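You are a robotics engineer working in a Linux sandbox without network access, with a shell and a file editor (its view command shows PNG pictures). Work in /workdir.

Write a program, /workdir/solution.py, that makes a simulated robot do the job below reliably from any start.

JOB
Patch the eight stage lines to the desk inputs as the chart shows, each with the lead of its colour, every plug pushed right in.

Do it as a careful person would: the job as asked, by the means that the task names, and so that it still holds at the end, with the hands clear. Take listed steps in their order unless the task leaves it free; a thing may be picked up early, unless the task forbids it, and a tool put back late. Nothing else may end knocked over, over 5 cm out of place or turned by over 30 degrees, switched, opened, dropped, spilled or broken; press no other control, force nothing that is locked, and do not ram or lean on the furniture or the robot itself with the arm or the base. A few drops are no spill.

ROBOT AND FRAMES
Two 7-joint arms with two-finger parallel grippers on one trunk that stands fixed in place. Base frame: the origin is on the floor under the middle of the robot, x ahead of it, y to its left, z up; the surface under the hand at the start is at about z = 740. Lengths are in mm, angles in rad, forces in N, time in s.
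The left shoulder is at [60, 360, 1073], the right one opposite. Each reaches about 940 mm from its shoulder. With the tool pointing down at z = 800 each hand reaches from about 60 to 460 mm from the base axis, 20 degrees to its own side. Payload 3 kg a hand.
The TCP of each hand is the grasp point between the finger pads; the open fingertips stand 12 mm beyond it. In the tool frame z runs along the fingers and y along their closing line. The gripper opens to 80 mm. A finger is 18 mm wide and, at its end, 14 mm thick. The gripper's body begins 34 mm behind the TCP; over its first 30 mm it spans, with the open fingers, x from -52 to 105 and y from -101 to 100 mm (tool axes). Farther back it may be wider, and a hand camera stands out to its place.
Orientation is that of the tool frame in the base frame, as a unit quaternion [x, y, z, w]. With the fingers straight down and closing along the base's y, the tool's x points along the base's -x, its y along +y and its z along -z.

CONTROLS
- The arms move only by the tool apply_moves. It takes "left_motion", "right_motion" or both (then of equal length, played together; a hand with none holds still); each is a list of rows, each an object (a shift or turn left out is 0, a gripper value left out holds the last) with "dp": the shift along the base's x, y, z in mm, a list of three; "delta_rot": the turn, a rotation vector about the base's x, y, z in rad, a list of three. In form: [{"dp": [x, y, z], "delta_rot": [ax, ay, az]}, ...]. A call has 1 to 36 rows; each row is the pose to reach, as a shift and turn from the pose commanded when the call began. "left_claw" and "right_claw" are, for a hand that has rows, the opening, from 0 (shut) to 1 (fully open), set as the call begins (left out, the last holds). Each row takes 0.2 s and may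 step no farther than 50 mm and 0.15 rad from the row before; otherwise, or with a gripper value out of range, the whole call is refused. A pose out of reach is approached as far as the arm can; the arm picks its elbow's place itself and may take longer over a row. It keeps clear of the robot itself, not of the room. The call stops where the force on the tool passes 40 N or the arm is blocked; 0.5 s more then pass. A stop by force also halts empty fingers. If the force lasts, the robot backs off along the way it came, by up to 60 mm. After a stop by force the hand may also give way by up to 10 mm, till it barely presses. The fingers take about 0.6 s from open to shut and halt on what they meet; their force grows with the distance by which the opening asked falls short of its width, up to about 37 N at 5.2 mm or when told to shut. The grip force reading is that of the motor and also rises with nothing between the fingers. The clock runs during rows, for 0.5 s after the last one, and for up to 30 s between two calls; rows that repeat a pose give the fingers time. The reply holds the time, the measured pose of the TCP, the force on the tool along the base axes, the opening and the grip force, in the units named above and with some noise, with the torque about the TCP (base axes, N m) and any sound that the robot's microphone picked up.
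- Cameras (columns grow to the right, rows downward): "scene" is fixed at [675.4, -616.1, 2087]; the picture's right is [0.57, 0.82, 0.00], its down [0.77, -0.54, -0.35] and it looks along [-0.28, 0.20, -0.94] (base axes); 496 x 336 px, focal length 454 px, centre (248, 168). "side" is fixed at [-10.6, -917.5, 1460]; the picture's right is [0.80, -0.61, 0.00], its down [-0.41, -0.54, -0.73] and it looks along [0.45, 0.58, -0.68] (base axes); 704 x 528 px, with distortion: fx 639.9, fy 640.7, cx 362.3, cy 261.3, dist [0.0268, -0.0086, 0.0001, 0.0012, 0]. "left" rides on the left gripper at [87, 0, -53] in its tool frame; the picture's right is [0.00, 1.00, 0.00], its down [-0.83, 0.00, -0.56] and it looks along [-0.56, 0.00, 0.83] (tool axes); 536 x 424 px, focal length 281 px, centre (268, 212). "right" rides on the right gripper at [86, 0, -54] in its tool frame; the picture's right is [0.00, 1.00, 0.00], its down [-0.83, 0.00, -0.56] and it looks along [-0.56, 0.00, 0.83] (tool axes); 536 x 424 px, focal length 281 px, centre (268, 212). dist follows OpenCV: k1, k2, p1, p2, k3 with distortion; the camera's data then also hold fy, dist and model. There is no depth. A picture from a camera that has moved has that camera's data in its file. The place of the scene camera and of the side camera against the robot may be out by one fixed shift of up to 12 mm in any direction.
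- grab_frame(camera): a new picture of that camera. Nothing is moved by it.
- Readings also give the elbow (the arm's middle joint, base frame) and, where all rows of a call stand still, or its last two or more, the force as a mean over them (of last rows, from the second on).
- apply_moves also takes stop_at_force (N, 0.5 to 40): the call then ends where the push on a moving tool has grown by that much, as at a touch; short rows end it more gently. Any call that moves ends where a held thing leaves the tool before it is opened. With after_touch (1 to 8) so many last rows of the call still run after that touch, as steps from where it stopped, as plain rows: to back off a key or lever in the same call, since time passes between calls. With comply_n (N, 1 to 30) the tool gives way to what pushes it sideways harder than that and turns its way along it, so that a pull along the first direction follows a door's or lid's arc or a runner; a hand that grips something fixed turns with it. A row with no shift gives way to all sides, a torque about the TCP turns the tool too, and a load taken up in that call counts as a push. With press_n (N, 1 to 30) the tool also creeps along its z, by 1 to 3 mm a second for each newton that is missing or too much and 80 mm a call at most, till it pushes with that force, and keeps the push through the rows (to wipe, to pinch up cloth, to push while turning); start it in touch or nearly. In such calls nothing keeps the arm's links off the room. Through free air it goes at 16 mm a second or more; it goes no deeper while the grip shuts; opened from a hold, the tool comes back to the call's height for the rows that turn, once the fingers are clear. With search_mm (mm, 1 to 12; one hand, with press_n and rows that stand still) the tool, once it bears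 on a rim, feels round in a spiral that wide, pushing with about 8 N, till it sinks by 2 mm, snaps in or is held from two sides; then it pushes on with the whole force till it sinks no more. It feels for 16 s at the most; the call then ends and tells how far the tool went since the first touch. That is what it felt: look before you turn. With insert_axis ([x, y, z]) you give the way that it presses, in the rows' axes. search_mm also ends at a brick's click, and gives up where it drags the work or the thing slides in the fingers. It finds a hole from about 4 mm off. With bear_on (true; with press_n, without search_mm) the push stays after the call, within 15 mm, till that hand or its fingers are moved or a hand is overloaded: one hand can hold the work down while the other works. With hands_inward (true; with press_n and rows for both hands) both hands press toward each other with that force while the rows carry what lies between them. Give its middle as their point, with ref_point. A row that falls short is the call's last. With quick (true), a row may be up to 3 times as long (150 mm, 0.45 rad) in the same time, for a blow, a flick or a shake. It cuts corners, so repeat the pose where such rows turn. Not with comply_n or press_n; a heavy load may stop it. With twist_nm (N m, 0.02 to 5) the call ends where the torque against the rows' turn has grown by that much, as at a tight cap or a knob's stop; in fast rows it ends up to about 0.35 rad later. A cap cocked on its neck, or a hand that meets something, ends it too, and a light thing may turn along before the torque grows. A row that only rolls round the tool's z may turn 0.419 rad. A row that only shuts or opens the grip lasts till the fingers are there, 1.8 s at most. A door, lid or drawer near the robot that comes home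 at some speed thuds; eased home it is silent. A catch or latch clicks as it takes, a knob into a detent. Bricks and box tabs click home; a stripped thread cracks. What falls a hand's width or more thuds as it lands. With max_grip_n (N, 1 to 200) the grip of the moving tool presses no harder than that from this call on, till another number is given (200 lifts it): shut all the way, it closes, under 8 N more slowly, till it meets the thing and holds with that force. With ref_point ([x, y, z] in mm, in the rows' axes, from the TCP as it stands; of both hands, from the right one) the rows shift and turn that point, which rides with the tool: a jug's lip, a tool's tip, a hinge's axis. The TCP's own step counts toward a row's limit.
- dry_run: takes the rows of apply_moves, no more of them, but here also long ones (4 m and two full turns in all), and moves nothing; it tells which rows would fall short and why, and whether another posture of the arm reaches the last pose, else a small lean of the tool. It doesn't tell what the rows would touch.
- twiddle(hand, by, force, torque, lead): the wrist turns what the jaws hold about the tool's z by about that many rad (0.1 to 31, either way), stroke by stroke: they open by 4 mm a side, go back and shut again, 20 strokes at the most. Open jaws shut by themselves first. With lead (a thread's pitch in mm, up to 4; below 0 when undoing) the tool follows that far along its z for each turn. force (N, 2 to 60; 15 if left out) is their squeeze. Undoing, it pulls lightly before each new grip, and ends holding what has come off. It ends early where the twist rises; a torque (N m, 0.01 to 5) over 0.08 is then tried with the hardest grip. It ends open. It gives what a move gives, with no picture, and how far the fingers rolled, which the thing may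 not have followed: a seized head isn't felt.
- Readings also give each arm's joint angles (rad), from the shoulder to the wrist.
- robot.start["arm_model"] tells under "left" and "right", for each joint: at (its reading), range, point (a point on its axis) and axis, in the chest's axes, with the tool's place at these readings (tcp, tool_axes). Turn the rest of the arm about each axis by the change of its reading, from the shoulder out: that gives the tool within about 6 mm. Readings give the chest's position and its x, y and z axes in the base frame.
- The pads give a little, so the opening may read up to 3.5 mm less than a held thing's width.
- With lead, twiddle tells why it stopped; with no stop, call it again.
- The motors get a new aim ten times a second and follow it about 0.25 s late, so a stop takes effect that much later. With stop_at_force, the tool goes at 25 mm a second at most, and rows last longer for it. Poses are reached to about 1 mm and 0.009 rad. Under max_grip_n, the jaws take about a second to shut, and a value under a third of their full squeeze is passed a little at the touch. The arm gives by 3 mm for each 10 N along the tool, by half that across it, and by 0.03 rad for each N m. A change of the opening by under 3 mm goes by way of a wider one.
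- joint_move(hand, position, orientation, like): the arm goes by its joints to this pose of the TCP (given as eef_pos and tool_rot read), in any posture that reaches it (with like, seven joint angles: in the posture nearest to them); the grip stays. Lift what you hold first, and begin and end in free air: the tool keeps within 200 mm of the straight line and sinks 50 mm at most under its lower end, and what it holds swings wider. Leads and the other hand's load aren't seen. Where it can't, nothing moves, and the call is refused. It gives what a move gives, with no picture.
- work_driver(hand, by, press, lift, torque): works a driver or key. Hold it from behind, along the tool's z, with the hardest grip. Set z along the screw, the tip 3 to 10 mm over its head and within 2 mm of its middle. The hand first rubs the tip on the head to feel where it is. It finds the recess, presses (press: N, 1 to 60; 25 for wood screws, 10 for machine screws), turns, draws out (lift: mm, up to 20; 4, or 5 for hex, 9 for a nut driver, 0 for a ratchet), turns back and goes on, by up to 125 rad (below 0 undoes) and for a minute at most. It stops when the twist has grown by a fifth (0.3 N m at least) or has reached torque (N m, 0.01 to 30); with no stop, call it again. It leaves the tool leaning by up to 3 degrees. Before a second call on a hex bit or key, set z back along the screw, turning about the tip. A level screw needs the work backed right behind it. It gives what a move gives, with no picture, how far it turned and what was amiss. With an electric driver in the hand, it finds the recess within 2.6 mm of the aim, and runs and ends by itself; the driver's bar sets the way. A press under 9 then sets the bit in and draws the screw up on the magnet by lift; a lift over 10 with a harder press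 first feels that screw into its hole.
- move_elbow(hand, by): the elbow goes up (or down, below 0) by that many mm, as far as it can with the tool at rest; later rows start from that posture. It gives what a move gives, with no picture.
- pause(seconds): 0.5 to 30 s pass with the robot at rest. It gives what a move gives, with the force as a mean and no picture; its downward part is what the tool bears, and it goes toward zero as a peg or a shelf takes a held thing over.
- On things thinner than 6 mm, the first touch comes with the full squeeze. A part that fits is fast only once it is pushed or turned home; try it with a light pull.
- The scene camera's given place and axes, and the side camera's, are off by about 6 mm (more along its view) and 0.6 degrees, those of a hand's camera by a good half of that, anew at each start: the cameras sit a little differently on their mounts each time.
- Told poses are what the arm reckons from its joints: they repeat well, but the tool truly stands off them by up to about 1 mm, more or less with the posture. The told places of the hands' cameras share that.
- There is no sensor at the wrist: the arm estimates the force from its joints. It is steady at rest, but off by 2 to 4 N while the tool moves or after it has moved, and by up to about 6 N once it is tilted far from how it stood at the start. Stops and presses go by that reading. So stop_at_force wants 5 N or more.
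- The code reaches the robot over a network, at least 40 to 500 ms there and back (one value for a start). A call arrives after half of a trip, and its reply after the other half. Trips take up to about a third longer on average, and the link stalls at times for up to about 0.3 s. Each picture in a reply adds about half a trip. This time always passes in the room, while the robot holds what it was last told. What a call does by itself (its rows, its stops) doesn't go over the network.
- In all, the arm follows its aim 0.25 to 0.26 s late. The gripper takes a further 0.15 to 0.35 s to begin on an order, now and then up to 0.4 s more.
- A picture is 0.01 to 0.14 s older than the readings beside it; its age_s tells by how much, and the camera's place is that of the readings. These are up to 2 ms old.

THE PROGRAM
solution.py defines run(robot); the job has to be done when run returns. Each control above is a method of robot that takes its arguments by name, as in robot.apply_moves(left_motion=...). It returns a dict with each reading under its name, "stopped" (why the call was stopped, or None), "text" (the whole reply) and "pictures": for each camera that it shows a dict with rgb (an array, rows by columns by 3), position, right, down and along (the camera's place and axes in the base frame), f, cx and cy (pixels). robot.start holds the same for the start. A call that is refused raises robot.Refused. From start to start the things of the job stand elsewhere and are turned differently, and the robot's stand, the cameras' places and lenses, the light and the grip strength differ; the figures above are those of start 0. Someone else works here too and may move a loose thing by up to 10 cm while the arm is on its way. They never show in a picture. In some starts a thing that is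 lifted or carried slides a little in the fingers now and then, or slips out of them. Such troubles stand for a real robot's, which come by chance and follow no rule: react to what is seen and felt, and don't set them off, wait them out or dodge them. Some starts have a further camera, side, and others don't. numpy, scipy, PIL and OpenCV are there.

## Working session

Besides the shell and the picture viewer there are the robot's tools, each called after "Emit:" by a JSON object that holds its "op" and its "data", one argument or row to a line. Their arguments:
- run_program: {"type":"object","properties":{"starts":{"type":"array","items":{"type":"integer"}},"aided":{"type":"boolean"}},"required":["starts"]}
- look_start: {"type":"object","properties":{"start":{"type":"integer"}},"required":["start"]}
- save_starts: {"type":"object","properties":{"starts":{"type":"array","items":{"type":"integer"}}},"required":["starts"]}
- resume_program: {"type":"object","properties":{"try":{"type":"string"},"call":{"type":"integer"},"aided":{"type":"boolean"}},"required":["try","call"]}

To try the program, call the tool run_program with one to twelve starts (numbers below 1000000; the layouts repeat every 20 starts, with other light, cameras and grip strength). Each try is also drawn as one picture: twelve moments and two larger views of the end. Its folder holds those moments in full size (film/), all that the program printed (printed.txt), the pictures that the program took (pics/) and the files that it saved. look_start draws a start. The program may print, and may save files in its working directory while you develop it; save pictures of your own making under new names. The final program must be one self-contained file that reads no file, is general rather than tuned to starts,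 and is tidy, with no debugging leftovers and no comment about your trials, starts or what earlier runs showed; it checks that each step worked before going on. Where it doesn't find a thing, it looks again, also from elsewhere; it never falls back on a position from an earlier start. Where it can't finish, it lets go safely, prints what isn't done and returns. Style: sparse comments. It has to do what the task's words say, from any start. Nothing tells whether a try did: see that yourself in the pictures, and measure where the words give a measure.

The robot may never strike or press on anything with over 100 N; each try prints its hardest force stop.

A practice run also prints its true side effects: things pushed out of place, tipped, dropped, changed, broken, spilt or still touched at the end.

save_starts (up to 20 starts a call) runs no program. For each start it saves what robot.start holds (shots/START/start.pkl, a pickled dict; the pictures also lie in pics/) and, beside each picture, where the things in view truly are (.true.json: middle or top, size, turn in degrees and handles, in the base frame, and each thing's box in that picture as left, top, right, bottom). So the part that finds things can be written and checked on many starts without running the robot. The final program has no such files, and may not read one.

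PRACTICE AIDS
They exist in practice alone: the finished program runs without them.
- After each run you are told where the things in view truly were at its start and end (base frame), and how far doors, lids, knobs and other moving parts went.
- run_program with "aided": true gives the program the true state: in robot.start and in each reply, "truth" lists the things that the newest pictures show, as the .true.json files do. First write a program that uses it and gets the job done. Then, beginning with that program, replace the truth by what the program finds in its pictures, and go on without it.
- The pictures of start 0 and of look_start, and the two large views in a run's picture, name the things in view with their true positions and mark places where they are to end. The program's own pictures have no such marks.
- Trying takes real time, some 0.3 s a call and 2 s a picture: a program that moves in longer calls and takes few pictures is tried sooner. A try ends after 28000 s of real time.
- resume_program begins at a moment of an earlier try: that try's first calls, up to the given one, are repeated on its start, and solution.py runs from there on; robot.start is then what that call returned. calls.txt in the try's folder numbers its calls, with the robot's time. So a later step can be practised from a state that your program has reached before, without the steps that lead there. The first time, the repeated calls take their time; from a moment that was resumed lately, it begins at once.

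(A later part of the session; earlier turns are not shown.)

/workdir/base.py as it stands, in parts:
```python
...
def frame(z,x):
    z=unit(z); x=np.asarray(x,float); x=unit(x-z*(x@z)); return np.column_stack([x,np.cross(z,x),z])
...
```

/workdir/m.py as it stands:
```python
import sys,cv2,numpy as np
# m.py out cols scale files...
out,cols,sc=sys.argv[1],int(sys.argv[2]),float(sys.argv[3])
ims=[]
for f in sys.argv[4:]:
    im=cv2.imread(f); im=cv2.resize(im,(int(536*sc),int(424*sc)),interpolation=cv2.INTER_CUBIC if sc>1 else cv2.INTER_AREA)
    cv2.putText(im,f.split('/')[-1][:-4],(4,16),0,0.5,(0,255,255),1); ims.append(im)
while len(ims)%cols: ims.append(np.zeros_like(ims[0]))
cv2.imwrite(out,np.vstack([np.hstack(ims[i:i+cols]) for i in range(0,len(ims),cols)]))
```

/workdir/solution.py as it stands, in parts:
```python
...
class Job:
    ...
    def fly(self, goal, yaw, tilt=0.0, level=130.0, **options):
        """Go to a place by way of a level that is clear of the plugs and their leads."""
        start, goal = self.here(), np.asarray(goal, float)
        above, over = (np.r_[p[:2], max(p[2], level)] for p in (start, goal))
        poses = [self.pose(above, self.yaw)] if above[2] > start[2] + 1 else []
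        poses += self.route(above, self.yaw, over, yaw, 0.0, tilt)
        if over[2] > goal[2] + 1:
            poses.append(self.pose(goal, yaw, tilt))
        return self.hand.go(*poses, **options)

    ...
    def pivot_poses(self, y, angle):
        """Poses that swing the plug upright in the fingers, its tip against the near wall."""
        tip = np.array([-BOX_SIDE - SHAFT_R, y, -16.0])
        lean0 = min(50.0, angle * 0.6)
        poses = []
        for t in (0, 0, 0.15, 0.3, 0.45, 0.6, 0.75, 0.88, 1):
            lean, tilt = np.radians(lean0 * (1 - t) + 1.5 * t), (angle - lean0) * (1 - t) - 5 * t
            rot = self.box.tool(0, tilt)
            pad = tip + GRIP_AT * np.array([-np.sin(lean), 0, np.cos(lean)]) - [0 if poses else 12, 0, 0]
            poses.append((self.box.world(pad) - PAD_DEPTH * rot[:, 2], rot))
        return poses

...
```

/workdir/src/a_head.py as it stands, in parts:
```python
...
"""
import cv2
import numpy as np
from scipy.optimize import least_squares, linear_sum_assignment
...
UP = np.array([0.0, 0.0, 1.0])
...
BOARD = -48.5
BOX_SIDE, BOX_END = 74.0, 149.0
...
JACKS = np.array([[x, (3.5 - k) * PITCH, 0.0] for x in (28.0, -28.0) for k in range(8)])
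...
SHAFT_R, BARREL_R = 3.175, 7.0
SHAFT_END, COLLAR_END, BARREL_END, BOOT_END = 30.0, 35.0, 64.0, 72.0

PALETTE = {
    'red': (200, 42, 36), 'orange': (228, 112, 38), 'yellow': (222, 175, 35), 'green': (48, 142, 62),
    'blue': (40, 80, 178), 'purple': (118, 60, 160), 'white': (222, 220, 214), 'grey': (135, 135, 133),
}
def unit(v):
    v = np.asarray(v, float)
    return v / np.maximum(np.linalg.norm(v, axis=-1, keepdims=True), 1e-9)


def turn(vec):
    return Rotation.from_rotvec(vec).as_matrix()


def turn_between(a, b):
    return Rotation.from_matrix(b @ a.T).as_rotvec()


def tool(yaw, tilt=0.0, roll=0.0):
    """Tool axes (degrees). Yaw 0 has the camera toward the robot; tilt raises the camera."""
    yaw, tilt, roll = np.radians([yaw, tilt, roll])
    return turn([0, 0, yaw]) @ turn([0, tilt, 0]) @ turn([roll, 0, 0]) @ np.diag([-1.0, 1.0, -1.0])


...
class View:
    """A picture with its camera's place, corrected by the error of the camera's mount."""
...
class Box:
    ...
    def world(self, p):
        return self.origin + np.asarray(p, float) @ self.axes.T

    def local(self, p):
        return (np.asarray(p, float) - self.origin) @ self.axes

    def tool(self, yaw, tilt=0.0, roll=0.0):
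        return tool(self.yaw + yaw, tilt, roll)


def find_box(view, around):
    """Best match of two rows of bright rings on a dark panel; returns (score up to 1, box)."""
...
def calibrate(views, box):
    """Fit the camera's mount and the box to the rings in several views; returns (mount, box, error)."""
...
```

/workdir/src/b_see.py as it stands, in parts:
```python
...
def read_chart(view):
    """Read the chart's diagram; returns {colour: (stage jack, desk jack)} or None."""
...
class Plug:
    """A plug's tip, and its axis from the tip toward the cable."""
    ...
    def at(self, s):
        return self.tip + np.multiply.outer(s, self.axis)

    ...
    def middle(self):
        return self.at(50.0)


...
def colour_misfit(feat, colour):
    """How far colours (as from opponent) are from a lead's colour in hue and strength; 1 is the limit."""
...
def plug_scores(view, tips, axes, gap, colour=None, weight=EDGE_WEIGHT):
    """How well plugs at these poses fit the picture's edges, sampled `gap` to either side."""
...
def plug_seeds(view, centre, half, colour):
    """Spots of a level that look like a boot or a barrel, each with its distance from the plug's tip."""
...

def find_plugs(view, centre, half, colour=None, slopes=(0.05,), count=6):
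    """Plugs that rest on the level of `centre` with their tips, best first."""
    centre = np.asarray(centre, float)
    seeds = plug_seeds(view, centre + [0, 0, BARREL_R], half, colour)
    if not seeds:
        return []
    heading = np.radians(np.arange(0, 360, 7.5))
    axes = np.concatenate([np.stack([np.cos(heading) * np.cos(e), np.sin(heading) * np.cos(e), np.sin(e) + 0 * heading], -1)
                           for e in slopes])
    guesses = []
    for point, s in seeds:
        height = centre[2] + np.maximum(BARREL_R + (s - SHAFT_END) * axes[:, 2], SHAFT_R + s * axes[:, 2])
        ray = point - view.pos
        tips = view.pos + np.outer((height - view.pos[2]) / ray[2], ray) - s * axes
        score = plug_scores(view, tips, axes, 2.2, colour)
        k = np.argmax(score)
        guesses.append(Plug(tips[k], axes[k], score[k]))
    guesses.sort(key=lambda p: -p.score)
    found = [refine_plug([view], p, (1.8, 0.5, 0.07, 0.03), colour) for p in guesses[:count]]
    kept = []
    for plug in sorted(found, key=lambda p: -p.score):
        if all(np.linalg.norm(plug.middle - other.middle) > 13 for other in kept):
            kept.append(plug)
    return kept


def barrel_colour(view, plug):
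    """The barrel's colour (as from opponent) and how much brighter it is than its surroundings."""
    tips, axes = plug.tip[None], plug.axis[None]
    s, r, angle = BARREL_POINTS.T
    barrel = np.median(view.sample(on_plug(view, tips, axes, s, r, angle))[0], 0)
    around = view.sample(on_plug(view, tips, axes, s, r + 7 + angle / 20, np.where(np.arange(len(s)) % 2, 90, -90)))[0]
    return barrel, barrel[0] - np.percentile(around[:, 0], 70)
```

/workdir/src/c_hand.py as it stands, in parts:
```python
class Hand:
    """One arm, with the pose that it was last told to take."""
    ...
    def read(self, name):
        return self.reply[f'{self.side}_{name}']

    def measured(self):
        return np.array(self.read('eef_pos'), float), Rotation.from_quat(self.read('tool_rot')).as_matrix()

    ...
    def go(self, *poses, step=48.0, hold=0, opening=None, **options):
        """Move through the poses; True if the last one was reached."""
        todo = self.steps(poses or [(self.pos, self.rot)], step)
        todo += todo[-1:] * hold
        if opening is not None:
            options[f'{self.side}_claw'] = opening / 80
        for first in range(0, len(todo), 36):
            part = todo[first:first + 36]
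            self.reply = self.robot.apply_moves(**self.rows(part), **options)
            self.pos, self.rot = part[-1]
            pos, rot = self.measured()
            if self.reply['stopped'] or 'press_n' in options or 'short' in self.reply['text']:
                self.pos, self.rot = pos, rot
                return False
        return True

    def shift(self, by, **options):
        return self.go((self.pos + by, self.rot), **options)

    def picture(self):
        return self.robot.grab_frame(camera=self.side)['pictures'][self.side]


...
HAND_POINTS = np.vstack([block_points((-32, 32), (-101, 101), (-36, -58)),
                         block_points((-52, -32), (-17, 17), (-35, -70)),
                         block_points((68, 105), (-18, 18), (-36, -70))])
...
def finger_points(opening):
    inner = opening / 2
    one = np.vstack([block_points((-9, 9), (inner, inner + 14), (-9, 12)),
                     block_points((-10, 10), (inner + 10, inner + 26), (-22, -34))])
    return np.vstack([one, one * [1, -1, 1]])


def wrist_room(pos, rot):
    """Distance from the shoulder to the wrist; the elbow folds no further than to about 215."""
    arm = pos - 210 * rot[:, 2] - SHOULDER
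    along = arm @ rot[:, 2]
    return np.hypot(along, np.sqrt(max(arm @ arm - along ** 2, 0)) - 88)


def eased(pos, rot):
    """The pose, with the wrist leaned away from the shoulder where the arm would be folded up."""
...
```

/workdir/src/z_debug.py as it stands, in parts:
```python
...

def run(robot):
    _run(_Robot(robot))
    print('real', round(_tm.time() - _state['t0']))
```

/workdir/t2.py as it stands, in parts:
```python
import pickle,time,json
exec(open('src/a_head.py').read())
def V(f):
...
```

View /workdir/tmp/o.png

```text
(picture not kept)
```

```bash
cd /workdir && for s in 3 16 13; do echo == $s; tail -n +11 runs/008_start$s/log.txt | sed 's/real=[0-9]* //; s/apply_moves //' | cut -c1-330; done
```

```text
== 3
    #18 t=35.4 rows=26 p=[-39.6 239.4  39. ] F=[-1.7, -0.5, -0.4] w=30.1 q=[1.8, 0.7, -0.9, 2.1, 0.8, 0.7, 1.9]
n001_pick [('white', array([-39.9, 234.3, -41.3]), array([ -0., 100.,  -1.]), 0.66)]
grip 0.0 [-39.9 240.3 -36. ] -89.99906178656687 90.57965463961541
    #20 t=37.4 rows=4 p=[-39.6 239.4 -35.1] F=[-1.7, -2.3, 5.9] w=30.2 q=[1.7, 0.8, -0.7, 2.1, 0.9, 0.6, 1.8]
    #21 t=39.2 rows=1 p=[-39.8 239.5 -35.1] F=[-2.5, -0.1, 4.1] w=13.1 q=[1.7, 0.8, -0.7, 2.1, 0.9, 0.6, 1.8]
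    #22 t=47.5 rows=34 p=[-134.8 -268.5  300.3] F=[-1.5, -1.0, -0.5] w=13.1 q=[2.2, 1.1, -2.6, 2.7, 0.5, 1.4, -2.3]
hanging
    #24 t=49.8 rows=7 p=[-135.3  -98.6  110.7] F=[-1.9, 0.0, 0.3] w=13.1 q=[2.4, 0.9, -1.9, 2.9, 0.9, 1.2, -1.9]
laid
    #26 t=53.7 rows=14 p=[-128.  -118.2   23.8] F=[-3.2, 2.5, 0.9] w=13.1 q=[1.7, 1.0, -1.3, 2.5, 1.0, 1.6, -0.6]
at wall
    #28 t=56.6 rows=10 p=[ -79.6 -119.4   46.6] F=[-1.2, 0.5, 1.0] w=13.3 q=[2.1, 1.1, -1.5, 2.9, 1.6, 1.1, -0.7]
    #29 t=60.5 rows=16 p=[ -14.2 -118.1   90.6] F=[-1.0, 0.6, -1.0] w=13.0 q=[1.9, 0.8, -1.6, 2.7, 1.1, 0.9, -2.1]
n005_held [('white', array([ -15.1, -117.6,   81. ]), array([  0.,   3., 100.]), np.float64(0.47))] [ 0.9  1.  59.5] [ -1.6  -0.  -57.3]
    #31 t=62.1 rows=3 p=[ -27.5 -119.    65.9] F=[-0.7, 0.1, 0.1] w=13.0 q=[1.9, 0.8, -1.5, 2.7, 1.2, 0.9, -2.2]
n006_over [] [-0.3  0.8  6.3]
    #33 t=63.8 rows=1 p=[ -27.4 -118.5   48.4] F=[-1.2, 0.3, 1.6] w=13.0 q=[1.8, 0.7, -1.5, 2.7, 1.2, 0.8, -2.2]
entered 11.155957864889956 [-1.2, 0.3, 1.6]
    #34 t=66.1 rows=8 p=[ -27.  -119.7   29.3] F=[-3.7, 0.8, 20.5] w=13.0 q=[1.8, 0.8, -1.4, 2.7, 1.3, 0.8, -2.3] heard: snap
pushed True [  0.2   0.1 -30.3] [-3.7, 0.8, 20.5]
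    #36 t=67.8 rows=4 p=[ -27.  -119.7   29.3] F=[-1.0, -0.1, -0.9] w=24.0 q=[1.8, 0.8, -1.4, 2.7, 1.3, 0.8, -2.3]
    #37 t=68.9 rows=2 p=[ -27.3 -119.1   99.4] F=[-0.4, -0.1, -0.6] w=24.0 q=[2.0, 0.8, -1.7, 2.7, 1.1, 0.9, -2.2]
    #38 t=72.2 rows=13 p=[ -89.5 -158.   170.7] F=[-0.3, 0.5, -1.1] w=79.8 q=[1.8, 1.1, -1.9, 2.6, 0.8, 1.7, -0.7]
n008_partner [('white', array([ -90.2, -243.8,  -40.3]), array([ -4., 100.,   4.]), 0.65), ('white', array([ -93.2, -238.2,  -25.7]), array([-8., 95., 30.]), 0.65), ('white', array([  36.7, -112.7,  -39.9]), array([100.,   2.,   2.]), 0.51)]
    #40 t=76.3 rows=15 p=[ -90.8 -238.4   40.7] F=[-1.6, 0.6, 0.8] w=30.4 q=[1.7, 1.4, -1.5, 2.8, 1.5, 1.4, 0.5]
n009_pick [('white', array([ -90. , -243.1,  -40.1]), array([ -5., 100.,   5.]), 0.63)]
grip 1.2 [ -90.3 -238.2  -34.4] -86.99647221343572 98.91362513400179
    #42 t=78.5 rows=4 p=[ -89.3 -237.7  -20.3] F=[-1.6, 0.6, 6.5] w=30.4 q=[1.5, 1.3, -1.3, 2.8, 1.8, 1.4, 0.3] stopped in row 4 (right hand): the force on the tool passed its limit at 44 N (the readings are from after the stop); the commanded pose is now the measured one
    #43 t=80.7 rows=1 p=[ -89.1 -237.6  -19.9] F=[-1.9, 2.5, 7.4] w=0.0 q=[1.5, 1.3, -1.3, 2.8, 1.8, 1.4, 0.3]
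== 16
    #18 t=36.8 rows=26 p=[-40.2 240.9  38.9] F=[-0.4, 0.0, 1.1] w=29.8 q=[-1.4, -0.6, 2.0, 2.4, 0.9, 0.7, 1.5]
n001_pick [('white', array([-40. , 235.1, -41.1]), array([ -0., 100.,  -1.]), 0.68)]
grip 0.0 [-40.  241.1 -36. ] -89.90997401936399 90.6821085523238
    #20 t=38.7 rows=4 p=[-40.1 241.2 -35.9] F=[0.2, 0.4, 0.6] w=29.8 q=[-1.6, -0.7, 2.3, 2.3, 1.2, 0.6, 1.3]
    #21 t=40.6 rows=1 p=[-40.1 241.1 -36. ] F=[0.6, 0.5, 1.3] w=13.1 q=[-1.6, -0.7, 2.3, 2.3, 1.2, 0.6, 1.3]
    #22 t=48.1 rows=34 p=[-135.  -270.   300.2] F=[0.0, 0.2, 0.7] w=13.1 q=[-0.1, -0.5, -0.5, 2.4, -0.3, 1.2, -2.1]
hanging
    #24 t=50.6 rows=7 p=[-135.6  -98.8  110.8] F=[-0.3, 0.7, 0.0] w=13.1 q=[0.0, -0.4, -0.4, 2.9, -0.3, 0.6, -1.7]
laid
    #26 t=54.5 rows=14 p=[-128.4 -119.6   25. ] F=[0.3, 0.6, 0.4] w=13.1 q=[-0.2, 0.3, -0.1, 2.4, -0.2, 1.1, -0.2]
at wall
    #28 t=57.4 rows=9 p=[ -79.3 -119.6   46.2] F=[-2.5, 1.1, -0.5] w=13.1 q=[-0.3, 0.0, -0.1, 2.8, 0.1, 0.2, -0.4]
    #29 t=61.5 rows=16 p=[ -13.8 -119.5   90.1] F=[-1.2, 0.2, -1.3] w=13.1 q=[-0.1, 0.1, -0.2, 2.6, 0.0, 0.5, -1.9]
n005_held [('white', array([ -14. , -121. ,   78.7]), array([  0.,   7., 100.]), np.float64(0.57))] [ 4.9  0.2 61.3] [ -4.   -0.  -57.2]
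    #31 t=63.1 rows=3 p=[ -27.7 -118.9   68.1] F=[0.0, 0.7, 0.3] w=13.1 q=[-0.1, 0.1, -0.2, 2.6, 0.2, 0.5, -2.0]
n006_over [] [ 0.1 -0.5  6.6]
    #33 t=64.9 rows=1 p=[ -27.6 -118.7   50. ] F=[-0.1, -0.1, 1.6] w=13.1 q=[-0.1, 0.1, -0.1, 2.6, 0.2, 0.5, -2.0]
entered 11.484831242664882 [-0.1, -0.1, 1.6]
    #34 t=67.2 rows=8 p=[ -27.5 -117.7   29.6] F=[-3.3, 3.9, 11.5] w=13.1 q=[-0.2, 0.2, -0.1, 2.6, 0.2, 0.4, -2.1] heard: snap
pushed True [  0.3   0.7 -31.9] [-3.3, 3.9, 11.5]
    #36 t=69.0 rows=4 p=[ -28.2 -118.4   29.9] F=[-1.4, 0.2, 1.0] w=24.0 q=[-0.2, 0.2, -0.1, 2.6, 0.2, 0.4, -2.1]
    #37 t=70.1 rows=2 p=[ -28.4 -118.7   99.7] F=[-0.1, 0.3, -1.0] w=24.0 q=[-0.1, 0.0, -0.2, 2.6, 0.1, 0.6, -2.0]
    #38 t=73.5 rows=13 p=[ -89.9 -159.4  170.3] F=[-0.2, 0.7, 1.3] w=79.7 q=[-0.3, -0.1, -0.1, 2.4, -0.2, 1.2, -0.3]
n008_partner [('white', array([ -33.8, -256.8,  -39.6]), array([81., 56., 18.]), 0.72), ('white', array([-14. , 107.3, -26. ]), array([  4., -94.,  33.]), 0.51), ('white', array([  -6.2, -108.6,  -40.9]), array([99., 15., -3.]), 0.5)]
    #40 t=82.5 rows=31 p=[ -28.9 -253.5   40.8] F=[-1.6, 0.9, 1.2] w=29.8 q=[1.2, -1.2, -1.8, 2.3, -1.4, 1.2, -3.5]
n009_pick [('white', array([ -46. , -258.2,  -40.6]), array([75., 66., 10.]), 0.61)]
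grip 0.0 [ -41.5 -254.2  -36. ] 221.32589185423205 84.40548170583041
    #42 t=84.5 rows=4 p=[ -41.1 -252.5  -33.5] F=[-1.2, 4.9, 6.9] w=29.8 q=[1.3, -1.2, -1.9, 2.3, -1.5, 1.1, -3.5]
    #43 t=86.6 rows=1 p=[ -40.7 -253.6  -33.4] F=[-0.5, 0.5, 6.7] w=13.4 q=[1.3, -1.2, -1.9, 2.3, -1.5, 1.1, -3.6]
    #44 t=94.0 rows=33 p=[-129.  -119.1   24.7] F=[0.2, -0.1, 0.6] w=5.8 q=[1.5, -0.8, -1.9, 2.4, -0.9, 1.4, 0.4]
at wall
    #46 t=97.4 rows=9 p=[ -79.9 -119.    46.4] F=[-1.8, 0.2, -0.1] w=5.4 q=[1.1, -0.8, -1.7, 2.7, -1.3, 0.7, 0.5]
== 13
    #18 t=39.7 rows=26 p=[-39.8 239.1  38.7] F=[0.2, 0.6, -0.6] w=29.8 q=[1.0, 0.5, -0.4, 2.2, 0.3, 0.6, 2.0]
n001_pick [('white', array([-39.8, 234.1, -40.6]), array([  0., 100.,  -3.]), 0.68)]
grip 0.0 [-39.8 240.1 -36. ] -90.0169152895445 91.53357692514847
    #20 t=42.0 rows=4 p=[-40.2 240.6 -36.1] F=[0.9, -0.7, -1.2] w=29.8 q=[1.0, 0.6, -0.3, 2.1, 0.5, 0.5, 1.9]
    #21 t=44.7 rows=1 p=[-40.2 240.5 -36.2] F=[0.9, -0.8, -1.3] w=13.1 q=[1.0, 0.6, -0.3, 2.1, 0.5, 0.5, 1.9]
    #22 t=52.5 rows=34 p=[-135.2 -269.4  300.3] F=[0.6, -0.1, 0.5] w=13.1 q=[2.0, 0.6, -2.5, 2.4, 0.3, 1.2, -2.3]
hanging
    #24 t=55.2 rows=7 p=[-135.4  -97.9  109.7] F=[0.1, -0.5, -1.3] w=13.1 q=[2.2, 0.4, -2.1, 2.8, 0.6, 0.6, -2.0]
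laid
    #26 t=59.5 rows=14 p=[-128.5 -118.7   24.2] F=[-1.6, 0.0, 2.5] w=13.1 q=[1.1, 0.9, -1.1, 2.2, 0.6, 1.4, -0.6]
at wall
    #28 t=62.7 rows=9 p=[ -79.5 -119.2   46.1] F=[-0.3, 0.7, 1.7] w=13.1 q=[1.4, 0.6, -1.3, 2.6, 1.2, 0.6, -0.9]
    #29 t=66.7 rows=16 p=[ -14.6 -118.9   90.2] F=[0.5, 0.4, -0.2] w=12.8 q=[1.1, 0.3, -1.1, 2.4, 0.5, 0.6, -2.0]
n005_held [('white', array([ -14.6, -117.7,   80.8]), array([ -0.,   3., 100.]), np.float64(0.51))] [ 0.1  0.  59.4] [ -1.6   0.  -57.3]
    #31 t=68.9 rows=3 p=[ -27.9 -120.7   64.9] F=[0.2, 0.9, 0.4] w=12.8 q=[1.0, 0.4, -1.0, 2.5, 0.6, 0.6, -2.1]
n006_over [] [ 0.  -0.1  5.5]
    #33 t=71.0 rows=1 p=[ -27.5 -119.6   48.6] F=[1.3, 1.2, 4.1] w=12.8 q=[1.0, 0.4, -1.0, 2.4, 0.7, 0.6, -2.2]
entered 10.769116155177016 [1.3, 1.2, 4.1]
    #34 t=73.5 rows=8 p=[ -27.2 -120.5   29.9] F=[-1.2, 2.8, 22.0] w=12.8 q=[0.9, 0.5, -0.9, 2.4, 0.8, 0.6, -2.2] heard: snap
pushed True [  0.7   0.1 -29.5] [-1.2, 2.8, 22.0]
    #36 t=75.6 rows=4 p=[ -28.3 -120.8   29.6] F=[0.8, 1.1, 1.3] w=23.7 q=[0.9, 0.4, -0.9, 2.4, 0.8, 0.5, -2.2]
    #37 t=76.8 rows=2 p=[ -27.5 -120.3   99.9] F=[1.1, -0.6, 0.3] w=23.7 q=[1.2, 0.3, -1.2, 2.5, 0.5, 0.6, -2.0]
    #38 t=80.3 rows=13 p=[ -90.6 -158.9  169.8] F=[0.7, 0.6, 0.3] w=79.7 q=[1.4, 0.7, -1.6, 2.3, 0.5, 1.4, -0.6]
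n008_partner [('white', array([-128.2, -209.3,  -39.9]), array([19., 98., -1.]), 0.72), ('white', array([-129.9, -210.5,  -25.8]), array([-20., -86.,  47.]), 0.61)]
    #40 t=85.5 rows=18 p=[-127.5 -203.8   39. ] F=[0.9, 0.3, 2.8] w=29.8 q=[1.3, 1.0, -1.4, 2.6, 1.4, 1.0, 0.6]
n009_pick [('white', array([-128.1, -208.2,  -40. ]), array([19., 98.,  4.]), 0.65)]
grip 0.0 [-126.9 -202.3  -36. ] -100.99269094572676 87.49039385903585
    #42 t=87.8 rows=4 p=[-125.9 -201.8  -27.8] F=[0.9, 6.9, 28.2] w=30.1 q=[1.2, 1.0, -1.2, 2.6, 1.5, 0.9, 0.5]
    #43 t=93.6 rows=1 p=[-127.3 -201.   -27.4] F=[-2.6, 8.3, 26.9] w=20.8 q=[1.2, 1.0, -1.2, 2.6, 1.5, 0.9, 0.5]
```

```bash
cd /workdir && python3 -c "
import pickle,numpy as np
s=pickle.load(open('shots/0/start.pkl','rb'))
m=s['arm_model']['right']
print(m.keys() if isinstance(m,dict) else type(m))
for j in m['joints']: print(j['at'],j['range'])
print(s.keys())
"; python3 m.py tmp/o.png 4 0.75 shots/{1,2,5,6,7,8,9,10,11,12,14,15}/pics/000_scene.png; cat runs/008_start0/calls.txt | sed -n 30,36p | cut -c1-200
```

```text
dict_keys(['at', 'range', 'point', 'axis', 'slides', 'tcp', 'tool_axes'])
30 63.5 s grab_frame
31 65.2 s apply_moves
32 65.5 s grab_frame
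33 67.2 s apply_moves
34 69.6 s apply_moves
35 69.9 s grab_frame
36 71.6 s apply_movesTraceback (most recent call last):
  File "<string>", line 6, in <module>
    for j in m['joints']: print(j['at'],j['range'])
             ~^^^^^^^^^^
KeyError: 'joints'
```

View /workdir/tmp/o.png

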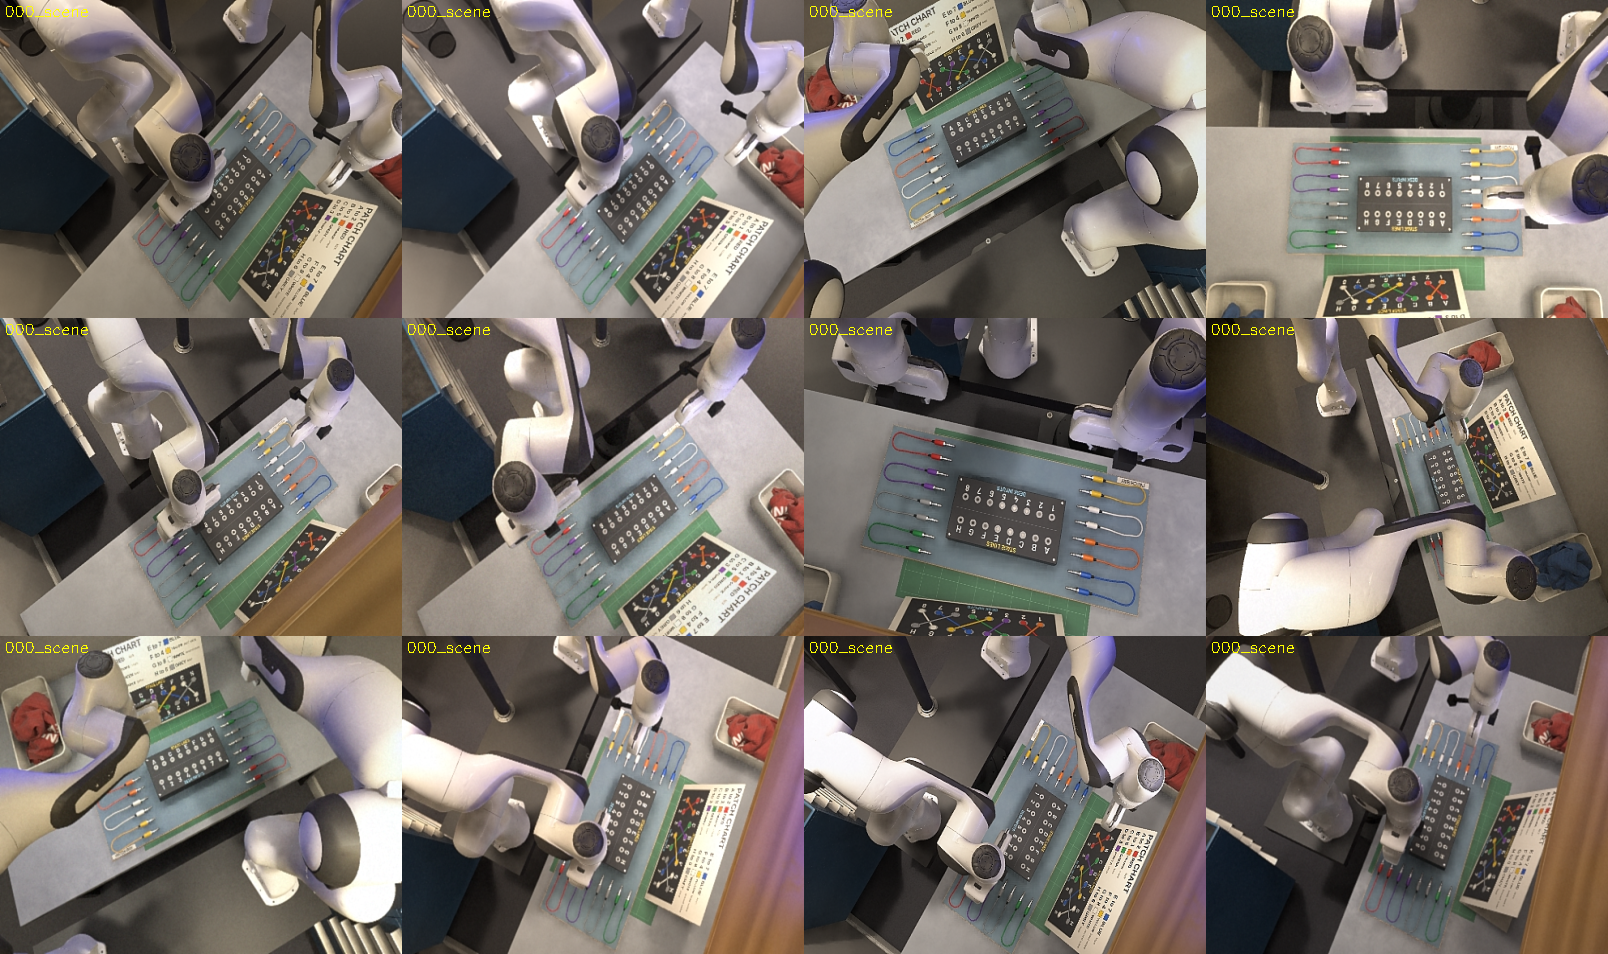

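```bash
cd /workdir && python3 -c "
import pickle,numpy as np
s=pickle.load(open('shots/0/start.pkl','rb'))
m=s['arm_model']['right']
for k,v in m.items(): print(k,v)
print(s.keys())
"
```

```text
at [-0.05603, -0.92084, -0.08796, 2.77752, -0.07295, 1.28404, -0.08901]
range [[-2.86234, 2.86234], [-1.72788, 1.72788], [-2.86234, 2.86234], [0.10472, 3.03687], [-2.86234, 2.86234], [-0.57596, 3.12414], [-3.64774, 2.07694]]
point [[60.0, -360.0, 0.0], [60.0, -360.0, 0.0], [-191.2, -345.9, 191.2], [-141.9, -355.9, 256.7], [247.6, -396.6, 226.8], [247.6, -396.6, 226.8], [335.2, -404.4, 119.8]]
axis [[0.0, 0.0, 1.0], [0.0559, 0.9984, 0.0], [-0.7948, 0.0445, 0.6052], [0.1088, 0.9916, 0.0699], [0.9553, -0.0848, -0.2832], [0.0884, 0.9961, 0.0], [-0.0004, 0.0, -1.0]]
slides [False, False, False, False, False, False, False]
tcp [335.2, -404.4, 19.8]
tool_axes [[-1.0, -0.0005, 0.0004], [-0.0005, 1.0, 0.0], [-0.0004, 0.0, -1.0]]
dict_keys(['stopped', 'text', 'time', 'left_eef_pos', 'left_tool_rot', 'left_force', 'left_torque', 'left_gripper_width', 'left_grasp_force', 'left_joint angles', 'left_elbow', 'right_eef_pos', 'right_tool_rot', 'right_force', 'right_torque', 'right_gripper_width', 'right_grasp_force', 'right_joint angles', 'right_elbow', 'chest position', 'chest axes', 'pictures', 'arm_model'])
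```

```bash
cd /workdir && python3 - <<'EOF'
s=open('src/b_see.py').read()
a=s.index('def find_plugs'); b=s.index('def barrel_colour')
s=s[:a]+'''def find_plugs(views, centre, half, colour=None, slopes=(0.05,), lifts=(0.0,), count=6):
    """Plugs whose tips rest on the level of `centre`, or by one of the lifts above it; best first."""
    centre, view = np.asarray(centre, float), views[-1]
    heading, slope, lift = (a.ravel() for a in np.meshgrid(np.radians(np.arange(0, 360, 7.5)), slopes, lifts))
    axes = np.stack([np.cos(heading) * np.cos(slope), np.sin(heading) * np.cos(slope), np.sin(slope)], -1)
    guesses = []
    for point, s in plug_seeds(view, centre + [0, 0, BARREL_R], half, colour):
        height = centre[2] + lift + np.maximum(BARREL_R + (s - SHAFT_END) * axes[:, 2], SHAFT_R + s * axes[:, 2])
        ray = point - view.pos
        tips = view.pos + np.outer((height - view.pos[2]) / ray[2], ray) - s * axes
        score = np.mean([plug_scores(v, tips, axes, 2.2, colour) for v in views], 0)
        k = np.argmax(score)
        guesses.append(Plug(tips[k], axes[k], score[k]))
    guesses.sort(key=lambda p: -p.score)
    spread = (1.8, 0.5, 0.07, 0.03) if len(views) == 1 else (1.8, 2.0, 0.07, 0.08)
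    kept = []
    for plug in sorted((refine_plug(views, p, spread, colour) for p in guesses[:count]), key=lambda p: -p.score):
        if all(np.linalg.norm(np.cross(plug.middle - other.middle, unit(other.middle - view.pos))) > 12 for other in kept):
            kept.append(plug)
    return kept


'''+s[b:]
s+='''

def held_plug(view, pos, rot, colour, reach):
    """The plug between the pads, whose tip is about `reach` from the TCP, in the tool's frame."""
    rng = np.random.default_rng(0)
    mean, root = np.array([0.0, 0.0, reach, 0.0]), np.diag([2.5, 0.6, 5.0, 0.12])
    for k in range(12):
        x = mean + rng.standard_normal((400, 4)) @ root.T
        axes = np.stack([np.sin(x[:, 3]), 0 * x[:, 3], -np.cos(x[:, 3])], -1)
        tips = x[:, :3] * [1, 1, 0] + [0, 0, PAD_DEPTH] - (x[:, 2:3] - PAD_DEPTH) * axes
        score = plug_scores(view, pos + tips @ rot.T, axes @ rot.T, max(1.8 - 0.2 * k, 0.6), colour)
        best = np.argsort(score)[-25:]
        offsets = x[best] - mean
        root = np.linalg.cholesky(0.6 * offsets.T @ offsets / len(best) + 0.15 * root @ root.T)
        mean = x[best].mean(0)
    return Plug(tips[best].mean(0), axes[best].mean(0), float(score[best].mean()), colour)
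'''
open('src/b_see.py','w').write(s)
s=open('src/a_head.py').read()
s=s.replace('''30.0, 35.0, 64.0, 72.0
''','''30.0, 35.0, 64.0, 72.0
GRIP_AT = 56.0
PAD_DEPTH = 6.0
''')
open('src/a_head.py','w').write(s)
s=open('src/c_hand.py').read()
s=s.replace("""            if self.reply['stopped'] or 'press_n' in options or 'short' in self.reply['text']:
""","""            astray = np.linalg.norm(pos - self.pos) > 12 or np.linalg.norm(turn_between(rot, self.rot)) > 0.12
            if self.reply['stopped'] or 'press_n' in options or astray:
""")
open('src/c_hand.py','w').write(s)
EOF
cat > src/d_job.py <<'EOF'


LANE_X = -125.0
CARRY_Z = 320.0
CLEAR_Z = 130.0
LIGHT_GRIP, FULL_GRIP = 12, 200
LAY_YAW, NEAR_YAW, FAR_YAW = 0, 0, 90


class Trouble(Exception):
    """A step did not work."""


class Job:
    def __init__(self, robot):
        self.robot = robot
        self.hand = Hand(robot, 'right')
        self.mount = np.zeros(6)
        self.box = self.chart = None
        self.last_seen = {}
        self.seated = {}
        self.yaw = 0.0

    def note(self, *what):
        pass

    def look(self):
        return View(self.hand.picture(), self.mount)

    def pose(self, p, yaw, tilt=0.0):
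        return eased(self.box.world(p), self.box.tool(yaw, tilt))

    def here(self):
        return self.box.local(self.hand.pos)

    def move(self, *poses, **options):
        if not self.hand.go(*poses, **options):
            raise Trouble('the arm did not get there')

    def route(self, *stations):
        """Poses from here through stations (place, yaw, tilt), turning the wrist by way of the yaws between."""
        poses, last = [], np.r_[self.here(), self.yaw, 0.0]
        for station in stations:
            goal = np.r_[station][:5] if len(station) > 2 else np.r_[station[0], station[1], 0.0]
            count = int(np.ceil(max(np.linalg.norm((goal - last)[:3]) / 140, abs(goal[3] - last[3]) / 24, 1)))
            poses += [self.pose(p[:3], p[3], p[4]) for p in np.linspace(last, goal, count + 1)[1:]]
            last = goal
        self.yaw = last[3]
        return poses

    def fly(self, goal, yaw, tilt=0.0, level=CLEAR_Z, **options):
        """Go to a place by way of a level that is clear of the plugs and their leads."""
        start, goal = self.here(), np.asarray(goal, float)
        above, over = (np.r_[p[:2], max(p[2], level)] for p in (start, goal))
        stations = [(above, self.yaw)] * bool(above[2] > start[2] + 1) + [(over, yaw, tilt)]
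        self.move(*self.route(*stations, *[(goal, yaw, tilt)] * bool(over[2] > goal[2] + 1)), **options)

    def survey(self):
        Hand(self.robot, 'left').go(([330, 560, 1130], tool(0)))
        self.move(([410, -280, 1100], tool(0)))
        views = [self.look()]
        score, self.box = find_box(views[0], [500, -280])
        self.fly([0, 0, 205], 0, -22)
        self.chart = read_chart(self.look())
        for place, yaw, tilt in (([20, 0, 110], 0, 15), ([0, 60, 110], -60, 0)):
            self.fly(place, yaw, tilt, level=0)
            views.append(self.look())
        self.fly([10, 230, 170], 0, 20)
        sides = [self.look()]
        for place in ([0, 90, 95], [0, -70, 95]):
            self.fly(place, 90, level=0)
            views.append(self.look())
        self.fly([10, -230, 170], 0, 20)
        sides.append(self.look())
        self.mount, self.box, error = calibrate(views + sides, self.box)
        for colour in PALETTE:
            found = [p for view, y in zip(sides, (240, -240)) for p in self.plugs_in([view], colour, [-20, y, BOARD], 220)]
            self.last_seen[colour] = sorted(found, key=lambda p: -p.score)[:2]
        self.note('survey', score, error, self.mount, self.box.origin,
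                  {c: [(self.box.local(p.middle).round().tolist(), round(p.score, 2)) for p in v] for c, v in self.last_seen.items()})

    def plugs_in(self, views, colour, around, half, **options):
        """Loose plugs of a colour that the views show."""
        good = []
        for plug in find_plugs(views, self.box.world(around), half, colour, **options):
            feat, brighter = barrel_colour(views[-1], plug)
            shade = {'white': brighter > 0.3, 'grey': brighter < 0.42}.get(colour, True)
            if plug.score > 0.42 and colour_misfit(feat, colour) < 1 and shade and self.clearance(plug.middle[None]) > 2:
                good.append(plug)
        return good

    def clearance(self, points, others=()):
        """Least distance from points to the box, the plugs in it and some loose ones."""
        p = self.box.local(points)
        gap = np.maximum(np.maximum(np.abs(p[:, 0]) - BOX_SIDE, np.abs(p[:, 1]) - BOX_END), p[:, 2] + 1.5)
        for jack in self.seated:
            gap = np.minimum(gap, np.maximum(np.linalg.norm(p[:, :2] - JACKS[jack, :2], axis=1) - BARREL_R,
                                             p[:, 2] - (BOOT_END - SHAFT_END)))
        for plug in others:
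            s = np.clip((points - plug.tip) @ plug.axis, 0, BOOT_END)
            radius = np.where((s > SHAFT_END - 4) & (s < BARREL_END + 4), BARREL_R, SHAFT_R)
            gap = np.minimum(gap, np.linalg.norm(points - plug.at(s), axis=1) - radius)
        return gap.min()

    def plan_grip(self, plug, others=()):
        """The best way to grip a plug with the camera on the cable's side."""
        axis = plug.axis @ self.box.axes
        yaw = (np.degrees(np.arctan2(-axis[1], -axis[0])) + 115) % 360 - 115
        slope = np.degrees(np.arcsin(axis[2]))
        best = None
        for tilt in (-12, 0, 12, 24):
            for roll in (-12, -6, 0, 6, 12):
                rot = self.box.tool(yaw, tilt, roll)
                pos = plug.at(GRIP_AT) - rot[:, 2] * (PAD_DEPTH - 3)
                low = self.box.local(pos + finger_points(16) @ rot.T)[:, 2].min()
                back = max(BOARD + 0.5 - low, 0)
                pos = pos - rot[:, 2] * back
                body = pos + HAND_POINTS @ rot.T
                room = min(self.clearance(body), self.box.local(body)[:, 2].min() - BOARD - 10)
                cost = (3 * max(4 - room, 0) + abs(tilt) / 10 + abs(roll) / 4 + max(back - 5, 0)
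                        + max(220 - wrist_room(pos, rot), 0) / 8)
                for opening in (40, 32, 26, 21):
                    room = self.clearance(pos + finger_points(opening) @ rot.T, others)
                    total = cost + 2 * max(4 - room, 0) + (40 - opening) / 20
                    if best is None or total < best.cost:
                        best = Grip(total, pos, rot, yaw, tilt, opening, 90 - slope + tilt)
        return best

    def pick(self, plug, first_view):
        """Grip a plug after a close look at it; returns its angle to the fingers."""
        colour = plug.colour
        grip = self.plan_grip(plug)
        self.fly(self.box.local(grip.pos) + [0, 0, 100], grip.yaw, opening=40)
        view = self.look()
        around = np.r_[self.box.local(plug.middle)[:2], BOARD]
        near = self.plugs_in([first_view, view], colour, around, 60, slopes=(0.03, 0.25, 0.5, 0.8), lifts=(0, 8, 16))
        near = [p for p in near if np.linalg.norm((p.middle - plug.middle)[:2]) < 22 and p.axis @ plug.axis > 0.5]
        self.note('pick', view, near)
        if not near:
            raise Trouble('the plug is not where it was seen')
        plug = near[0]
        others = [p for p in find_plugs([view], self.box.world(around), 70)
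                  if p.score > 0.52 and np.linalg.norm((p.middle - plug.middle)[:2]) > 14]
        grip = self.plan_grip(plug, others)
        self.yaw = grip.yaw
        self.note('grip', round(grip.cost, 1), self.box.local(grip.pos), np.array(grip[3:]), len(others))
        self.move((grip.pos + 22 * UP, grip.rot), opening=grip.opening)
        self.hand.go((grip.pos, grip.rot), stop_at_force=12)
        if self.hand.measured()[0][2] > grip.pos[2] + 4:
            raise Trouble('the hand met something above the plug')
        self.hand.go(opening=0, max_grip_n=LIGHT_GRIP)
        self.check_hold()
        return grip.angle

    def check_hold(self):
        if not 11 < self.hand.read('gripper_width') < 16:
            raise Trouble('no plug between the fingers')

    def lay_out(self, y):
        """Lift the whole lead, and trail its other plug along the lane before the box toward y."""
        x0, y0, _ = self.here()
        land = min(y + 290, 380)
        self.move(*self.route(([x0, y0, CARRY_Z], self.yaw), ([LANE_X, y0, CARRY_Z], self.yaw),
                              ([LANE_X, land, CARRY_Z], LAY_YAW)))
        self.check_hold()
        self.note('hanging')
        arc = [([LANE_X, land + (y - land) * t, z], LAY_YAW) for t, z in ((0.1, 265), (0.35, 225), (0.7, 150), (1, 70))]
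        self.move(*self.route(*arc), step=35)
        self.check_hold()
        self.note('laid')

    def pivot_poses(self, y, angle):
        """Poses that swing the plug upright in the fingers, its tip against the near wall."""
        tip = np.array([-BOX_SIDE - SHAFT_R, y, -16.0])
        lean0 = min(50.0, angle * 0.6)
        poses = []
        for t in (0, 0, 0.15, 0.3, 0.45, 0.6, 0.75, 0.88, 1):
            lean, tilt = np.radians(lean0 * (1 - t) + 1.5 * t), (angle - lean0) * (1 - t) - 5 * t
            rot = self.box.tool(0, tilt)
            pad = tip + GRIP_AT * np.array([-np.sin(lean), 0, np.cos(lean)]) - [0 if poses else 12, 0, 0]
            poses.append((self.box.world(pad) - PAD_DEPTH * rot[:, 2], rot))
        return poses

    def upright(self, y, angle):
        poses = self.pivot_poses(y, angle)
        x0, y0, z0 = self.here()
        before = self.box.local(poses[0][0]) + [-8, 0, 40]
        rise = [([x0, y0 + (y - y0) * 0.25, 55], self.yaw)] if z0 < 50 else []
        self.move(*self.route(*rise, (before, 0, angle * 0.4)), poses[0])
        self.check_hold()
        self.note('at wall')
        self.move(*poses[1:], step=12, hold=1)
        self.check_hold()

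    def measure_held(self, colour):
        self.check_hold()
        view = self.look()
        pos, rot = self.hand.measured()
        plug = held_plug(view, pos, rot, colour, GRIP_AT + PAD_DEPTH)
        self.note('held', view, [Plug(pos + rot @ plug.tip, rot @ plug.axis, plug.score, colour)], plug.tip, np.degrees(plug.axis[0]))
        if plug.score < 0.33 or abs(plug.axis[0]) > 0.26 or not 47 < plug.tip[2] < 71:
            raise Trouble('the plug does not stand right in the fingers')
        return plug

    def insert(self, colour, jack, yaw):
        off = self.here() - [6, 0, 0]
        hover = JACKS[jack] + [0, 0, CLEAR_Z]
        self.move((self.box.world(off), self.hand.rot), *self.route((np.r_[off[:2], CLEAR_Z], 0), (hover, yaw)),
                  opening=0, max_grip_n=FULL_GRIP)
        plug = self.measure_held(colour)
        rot = self.box.tool(yaw)
        rot = turn(np.cross(rot @ plug.axis, UP)) @ rot
        mouth = self.box.world(JACKS[jack]) - rot @ plug.tip
        self.move((mouth + 30 * UP, rot), (mouth + 8 * UP, rot), step=20)
        self.note('over', self.look(), [], self.hand.measured()[0] - mouth)
        self.hand.go((mouth - 12 * UP, rot), stop_at_force=12)
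        depth = mouth[2] - self.hand.measured()[0][2]
        if depth < 6:
            self.hand.go(hold=2, press_n=22, search_mm=5, insert_axis=[0, 0, -1])
        else:
            self.hand.go((mouth - 30 * UP, rot), (mouth - 37 * UP, rot), step=4, hold=1)
        snapped = 'snap' in self.hand.reply['text']
        pos = self.hand.measured()[0]
        self.note('pushed', round(depth, 1), snapped, pos - mouth, self.hand.read('force'))
        if not snapped:
            raise Trouble('the plug did not snap in')
        self.hand.go((np.r_[self.hand.pos[:2], pos[2]], self.hand.rot), opening=20, hold=3)
        self.seated[jack] = colour
        self.hand.shift(100 * UP)

    def find_partner(self, colour, y):
        for place in ([-90, y + 150, 170], [-90, y, 170], [-90, y - 150, 170]):
            self.fly(place, 0, 25, opening=80)
            view = self.look()
            found = self.plugs_in([view], colour, [LANE_X, y, BOARD], 300, slopes=(0.05, 0.4))
            found = [p for p in found if np.linalg.norm(self.box.local(p.middle) - [-28, y, 40]) < 290]
            self.note('partner', view, found)
            if found:
                return found[0], view
        raise Trouble('the second plug is not in sight')

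    def find_lead(self, colour):
        x, y, _ = self.box.local(np.mean([p.middle for p in self.last_seen[colour]], 0))
        self.fly([np.clip(x + 40, -90, 40), y, 170], 0, 25, opening=80)
        view = self.look()
        found = self.plugs_in([view], colour, [x, y, BOARD], 200)[:2]
        self.note('lead', view, found)
        if not found:
            raise Trouble('the lead is not in sight')
        return min(found, key=lambda p: self.plan_grip(p).cost + abs(self.box.local(p.middle)[0]) / 100), view

    def patch(self, colour):
        far, near = self.chart[colour]
        y = JACKS[near, 1]
        wall = min(y + 40, 130)
        angle = self.pick(*self.find_lead(colour))
        self.lay_out(wall)
        self.upright(wall, angle)
        self.insert(colour, near, NEAR_YAW)
        self.note('first in')
        angle = self.pick(*self.find_partner(colour, y))
        self.upright(wall, angle)
        self.insert(colour, far, FAR_YAW)
        self.note('second in')

    def order(self):
        """From right to left, but first any lead that lies where the others are to be laid out."""
        def in_lane(colour):
            return any(x < LANE_X + 25 and y > 0 for x, y, _ in (self.box.local(p.middle) for p in self.last_seen[colour]))
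        return sorted(PALETTE, key=lambda c: (not in_lane(c), -self.chart[c][1]))


def run(robot):
    job = Job(robot)
    job.survey()
    for colour in job.order()[:3]:
        try:
            job.note('=====', colour)
            job.patch(colour)
        except Trouble as trouble:
            job.note('TROUBLE', job.look(), [], trouble)
            print(colour, trouble)
            break
EOF
python3 - <<'EOF'
s=open('/workdir/src/a_head.py').read()
s=s.replace('import cv2\n','from collections import namedtuple\n\nimport cv2\n',1)
open('/workdir/src/a_head.py','w').write(s)
s=open('/workdir/src/d_job.py').read()
s=s.replace('''

class Trouble(''','''
Grip = namedtuple('Grip', 'cost pos rot yaw tilt opening angle')


class Trouble(''',1)
open('/workdir/src/d_job.py','w').write(s)
s=open('/workdir/src/z_debug.py').read()
s=s.replace('''def run(robot):
    _run''','''import os as _os
_START = int(_os.getcwd().split('start')[-1]) if 'start' in _os.getcwd() else -1


def run(robot):
    globals().update(_VARIANTS.get(_START, {}))
    _run''')
open('/workdir/src/z_debug.py','w').write(s)
EOF
cat > build.sh <<'EOF'
#!/bin/bash
cd /workdir; cat src/a_head.py src/b_see.py src/c_hand.py src/d_job.py > solution.py
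if [ "$1" != final ]; then cat src/z_debug.py >> solution.py; echo "_SIDE_NOTES = ($1)" >> solution.py; echo "_VARIANTS = {$2}" >> solution.py; cat $3 /dev/null >> solution.py; fi
python3 -c "import ast;ast.parse(open('solution.py').read())"
EOF
for s in $(seq 0 19); do ls shots/$s/pics/000_side.png 2>/dev/null; done | tr '\n' ' '; python3 -m pyflakes --version
```

```text
shots/0/pics/000_side.png shots/1/pics/000_side.png shots/2/pics/000_side.png shots/3/pics/000_side.png shots/4/pics/000_side.png shots/5/pics/000_side.png shots/6/pics/000_side.png shots/7/pics/000_side.png shots/8/pics/000_side.png shots/9/pics/000_side.png shots/10/pics/000_side.png shots/11/pics/000_side.png shots/12/pics/000_side.png shots/13/pics/000_side.png shots/14/pics/000_side.png shots/15/pics/000_side.png shots/16/pics/000_side.png shots/17/pics/000_side.png shots/18/pics/000_side.png shots/19/pics/000_side.png 
python3.13: No module named pyflakes
```

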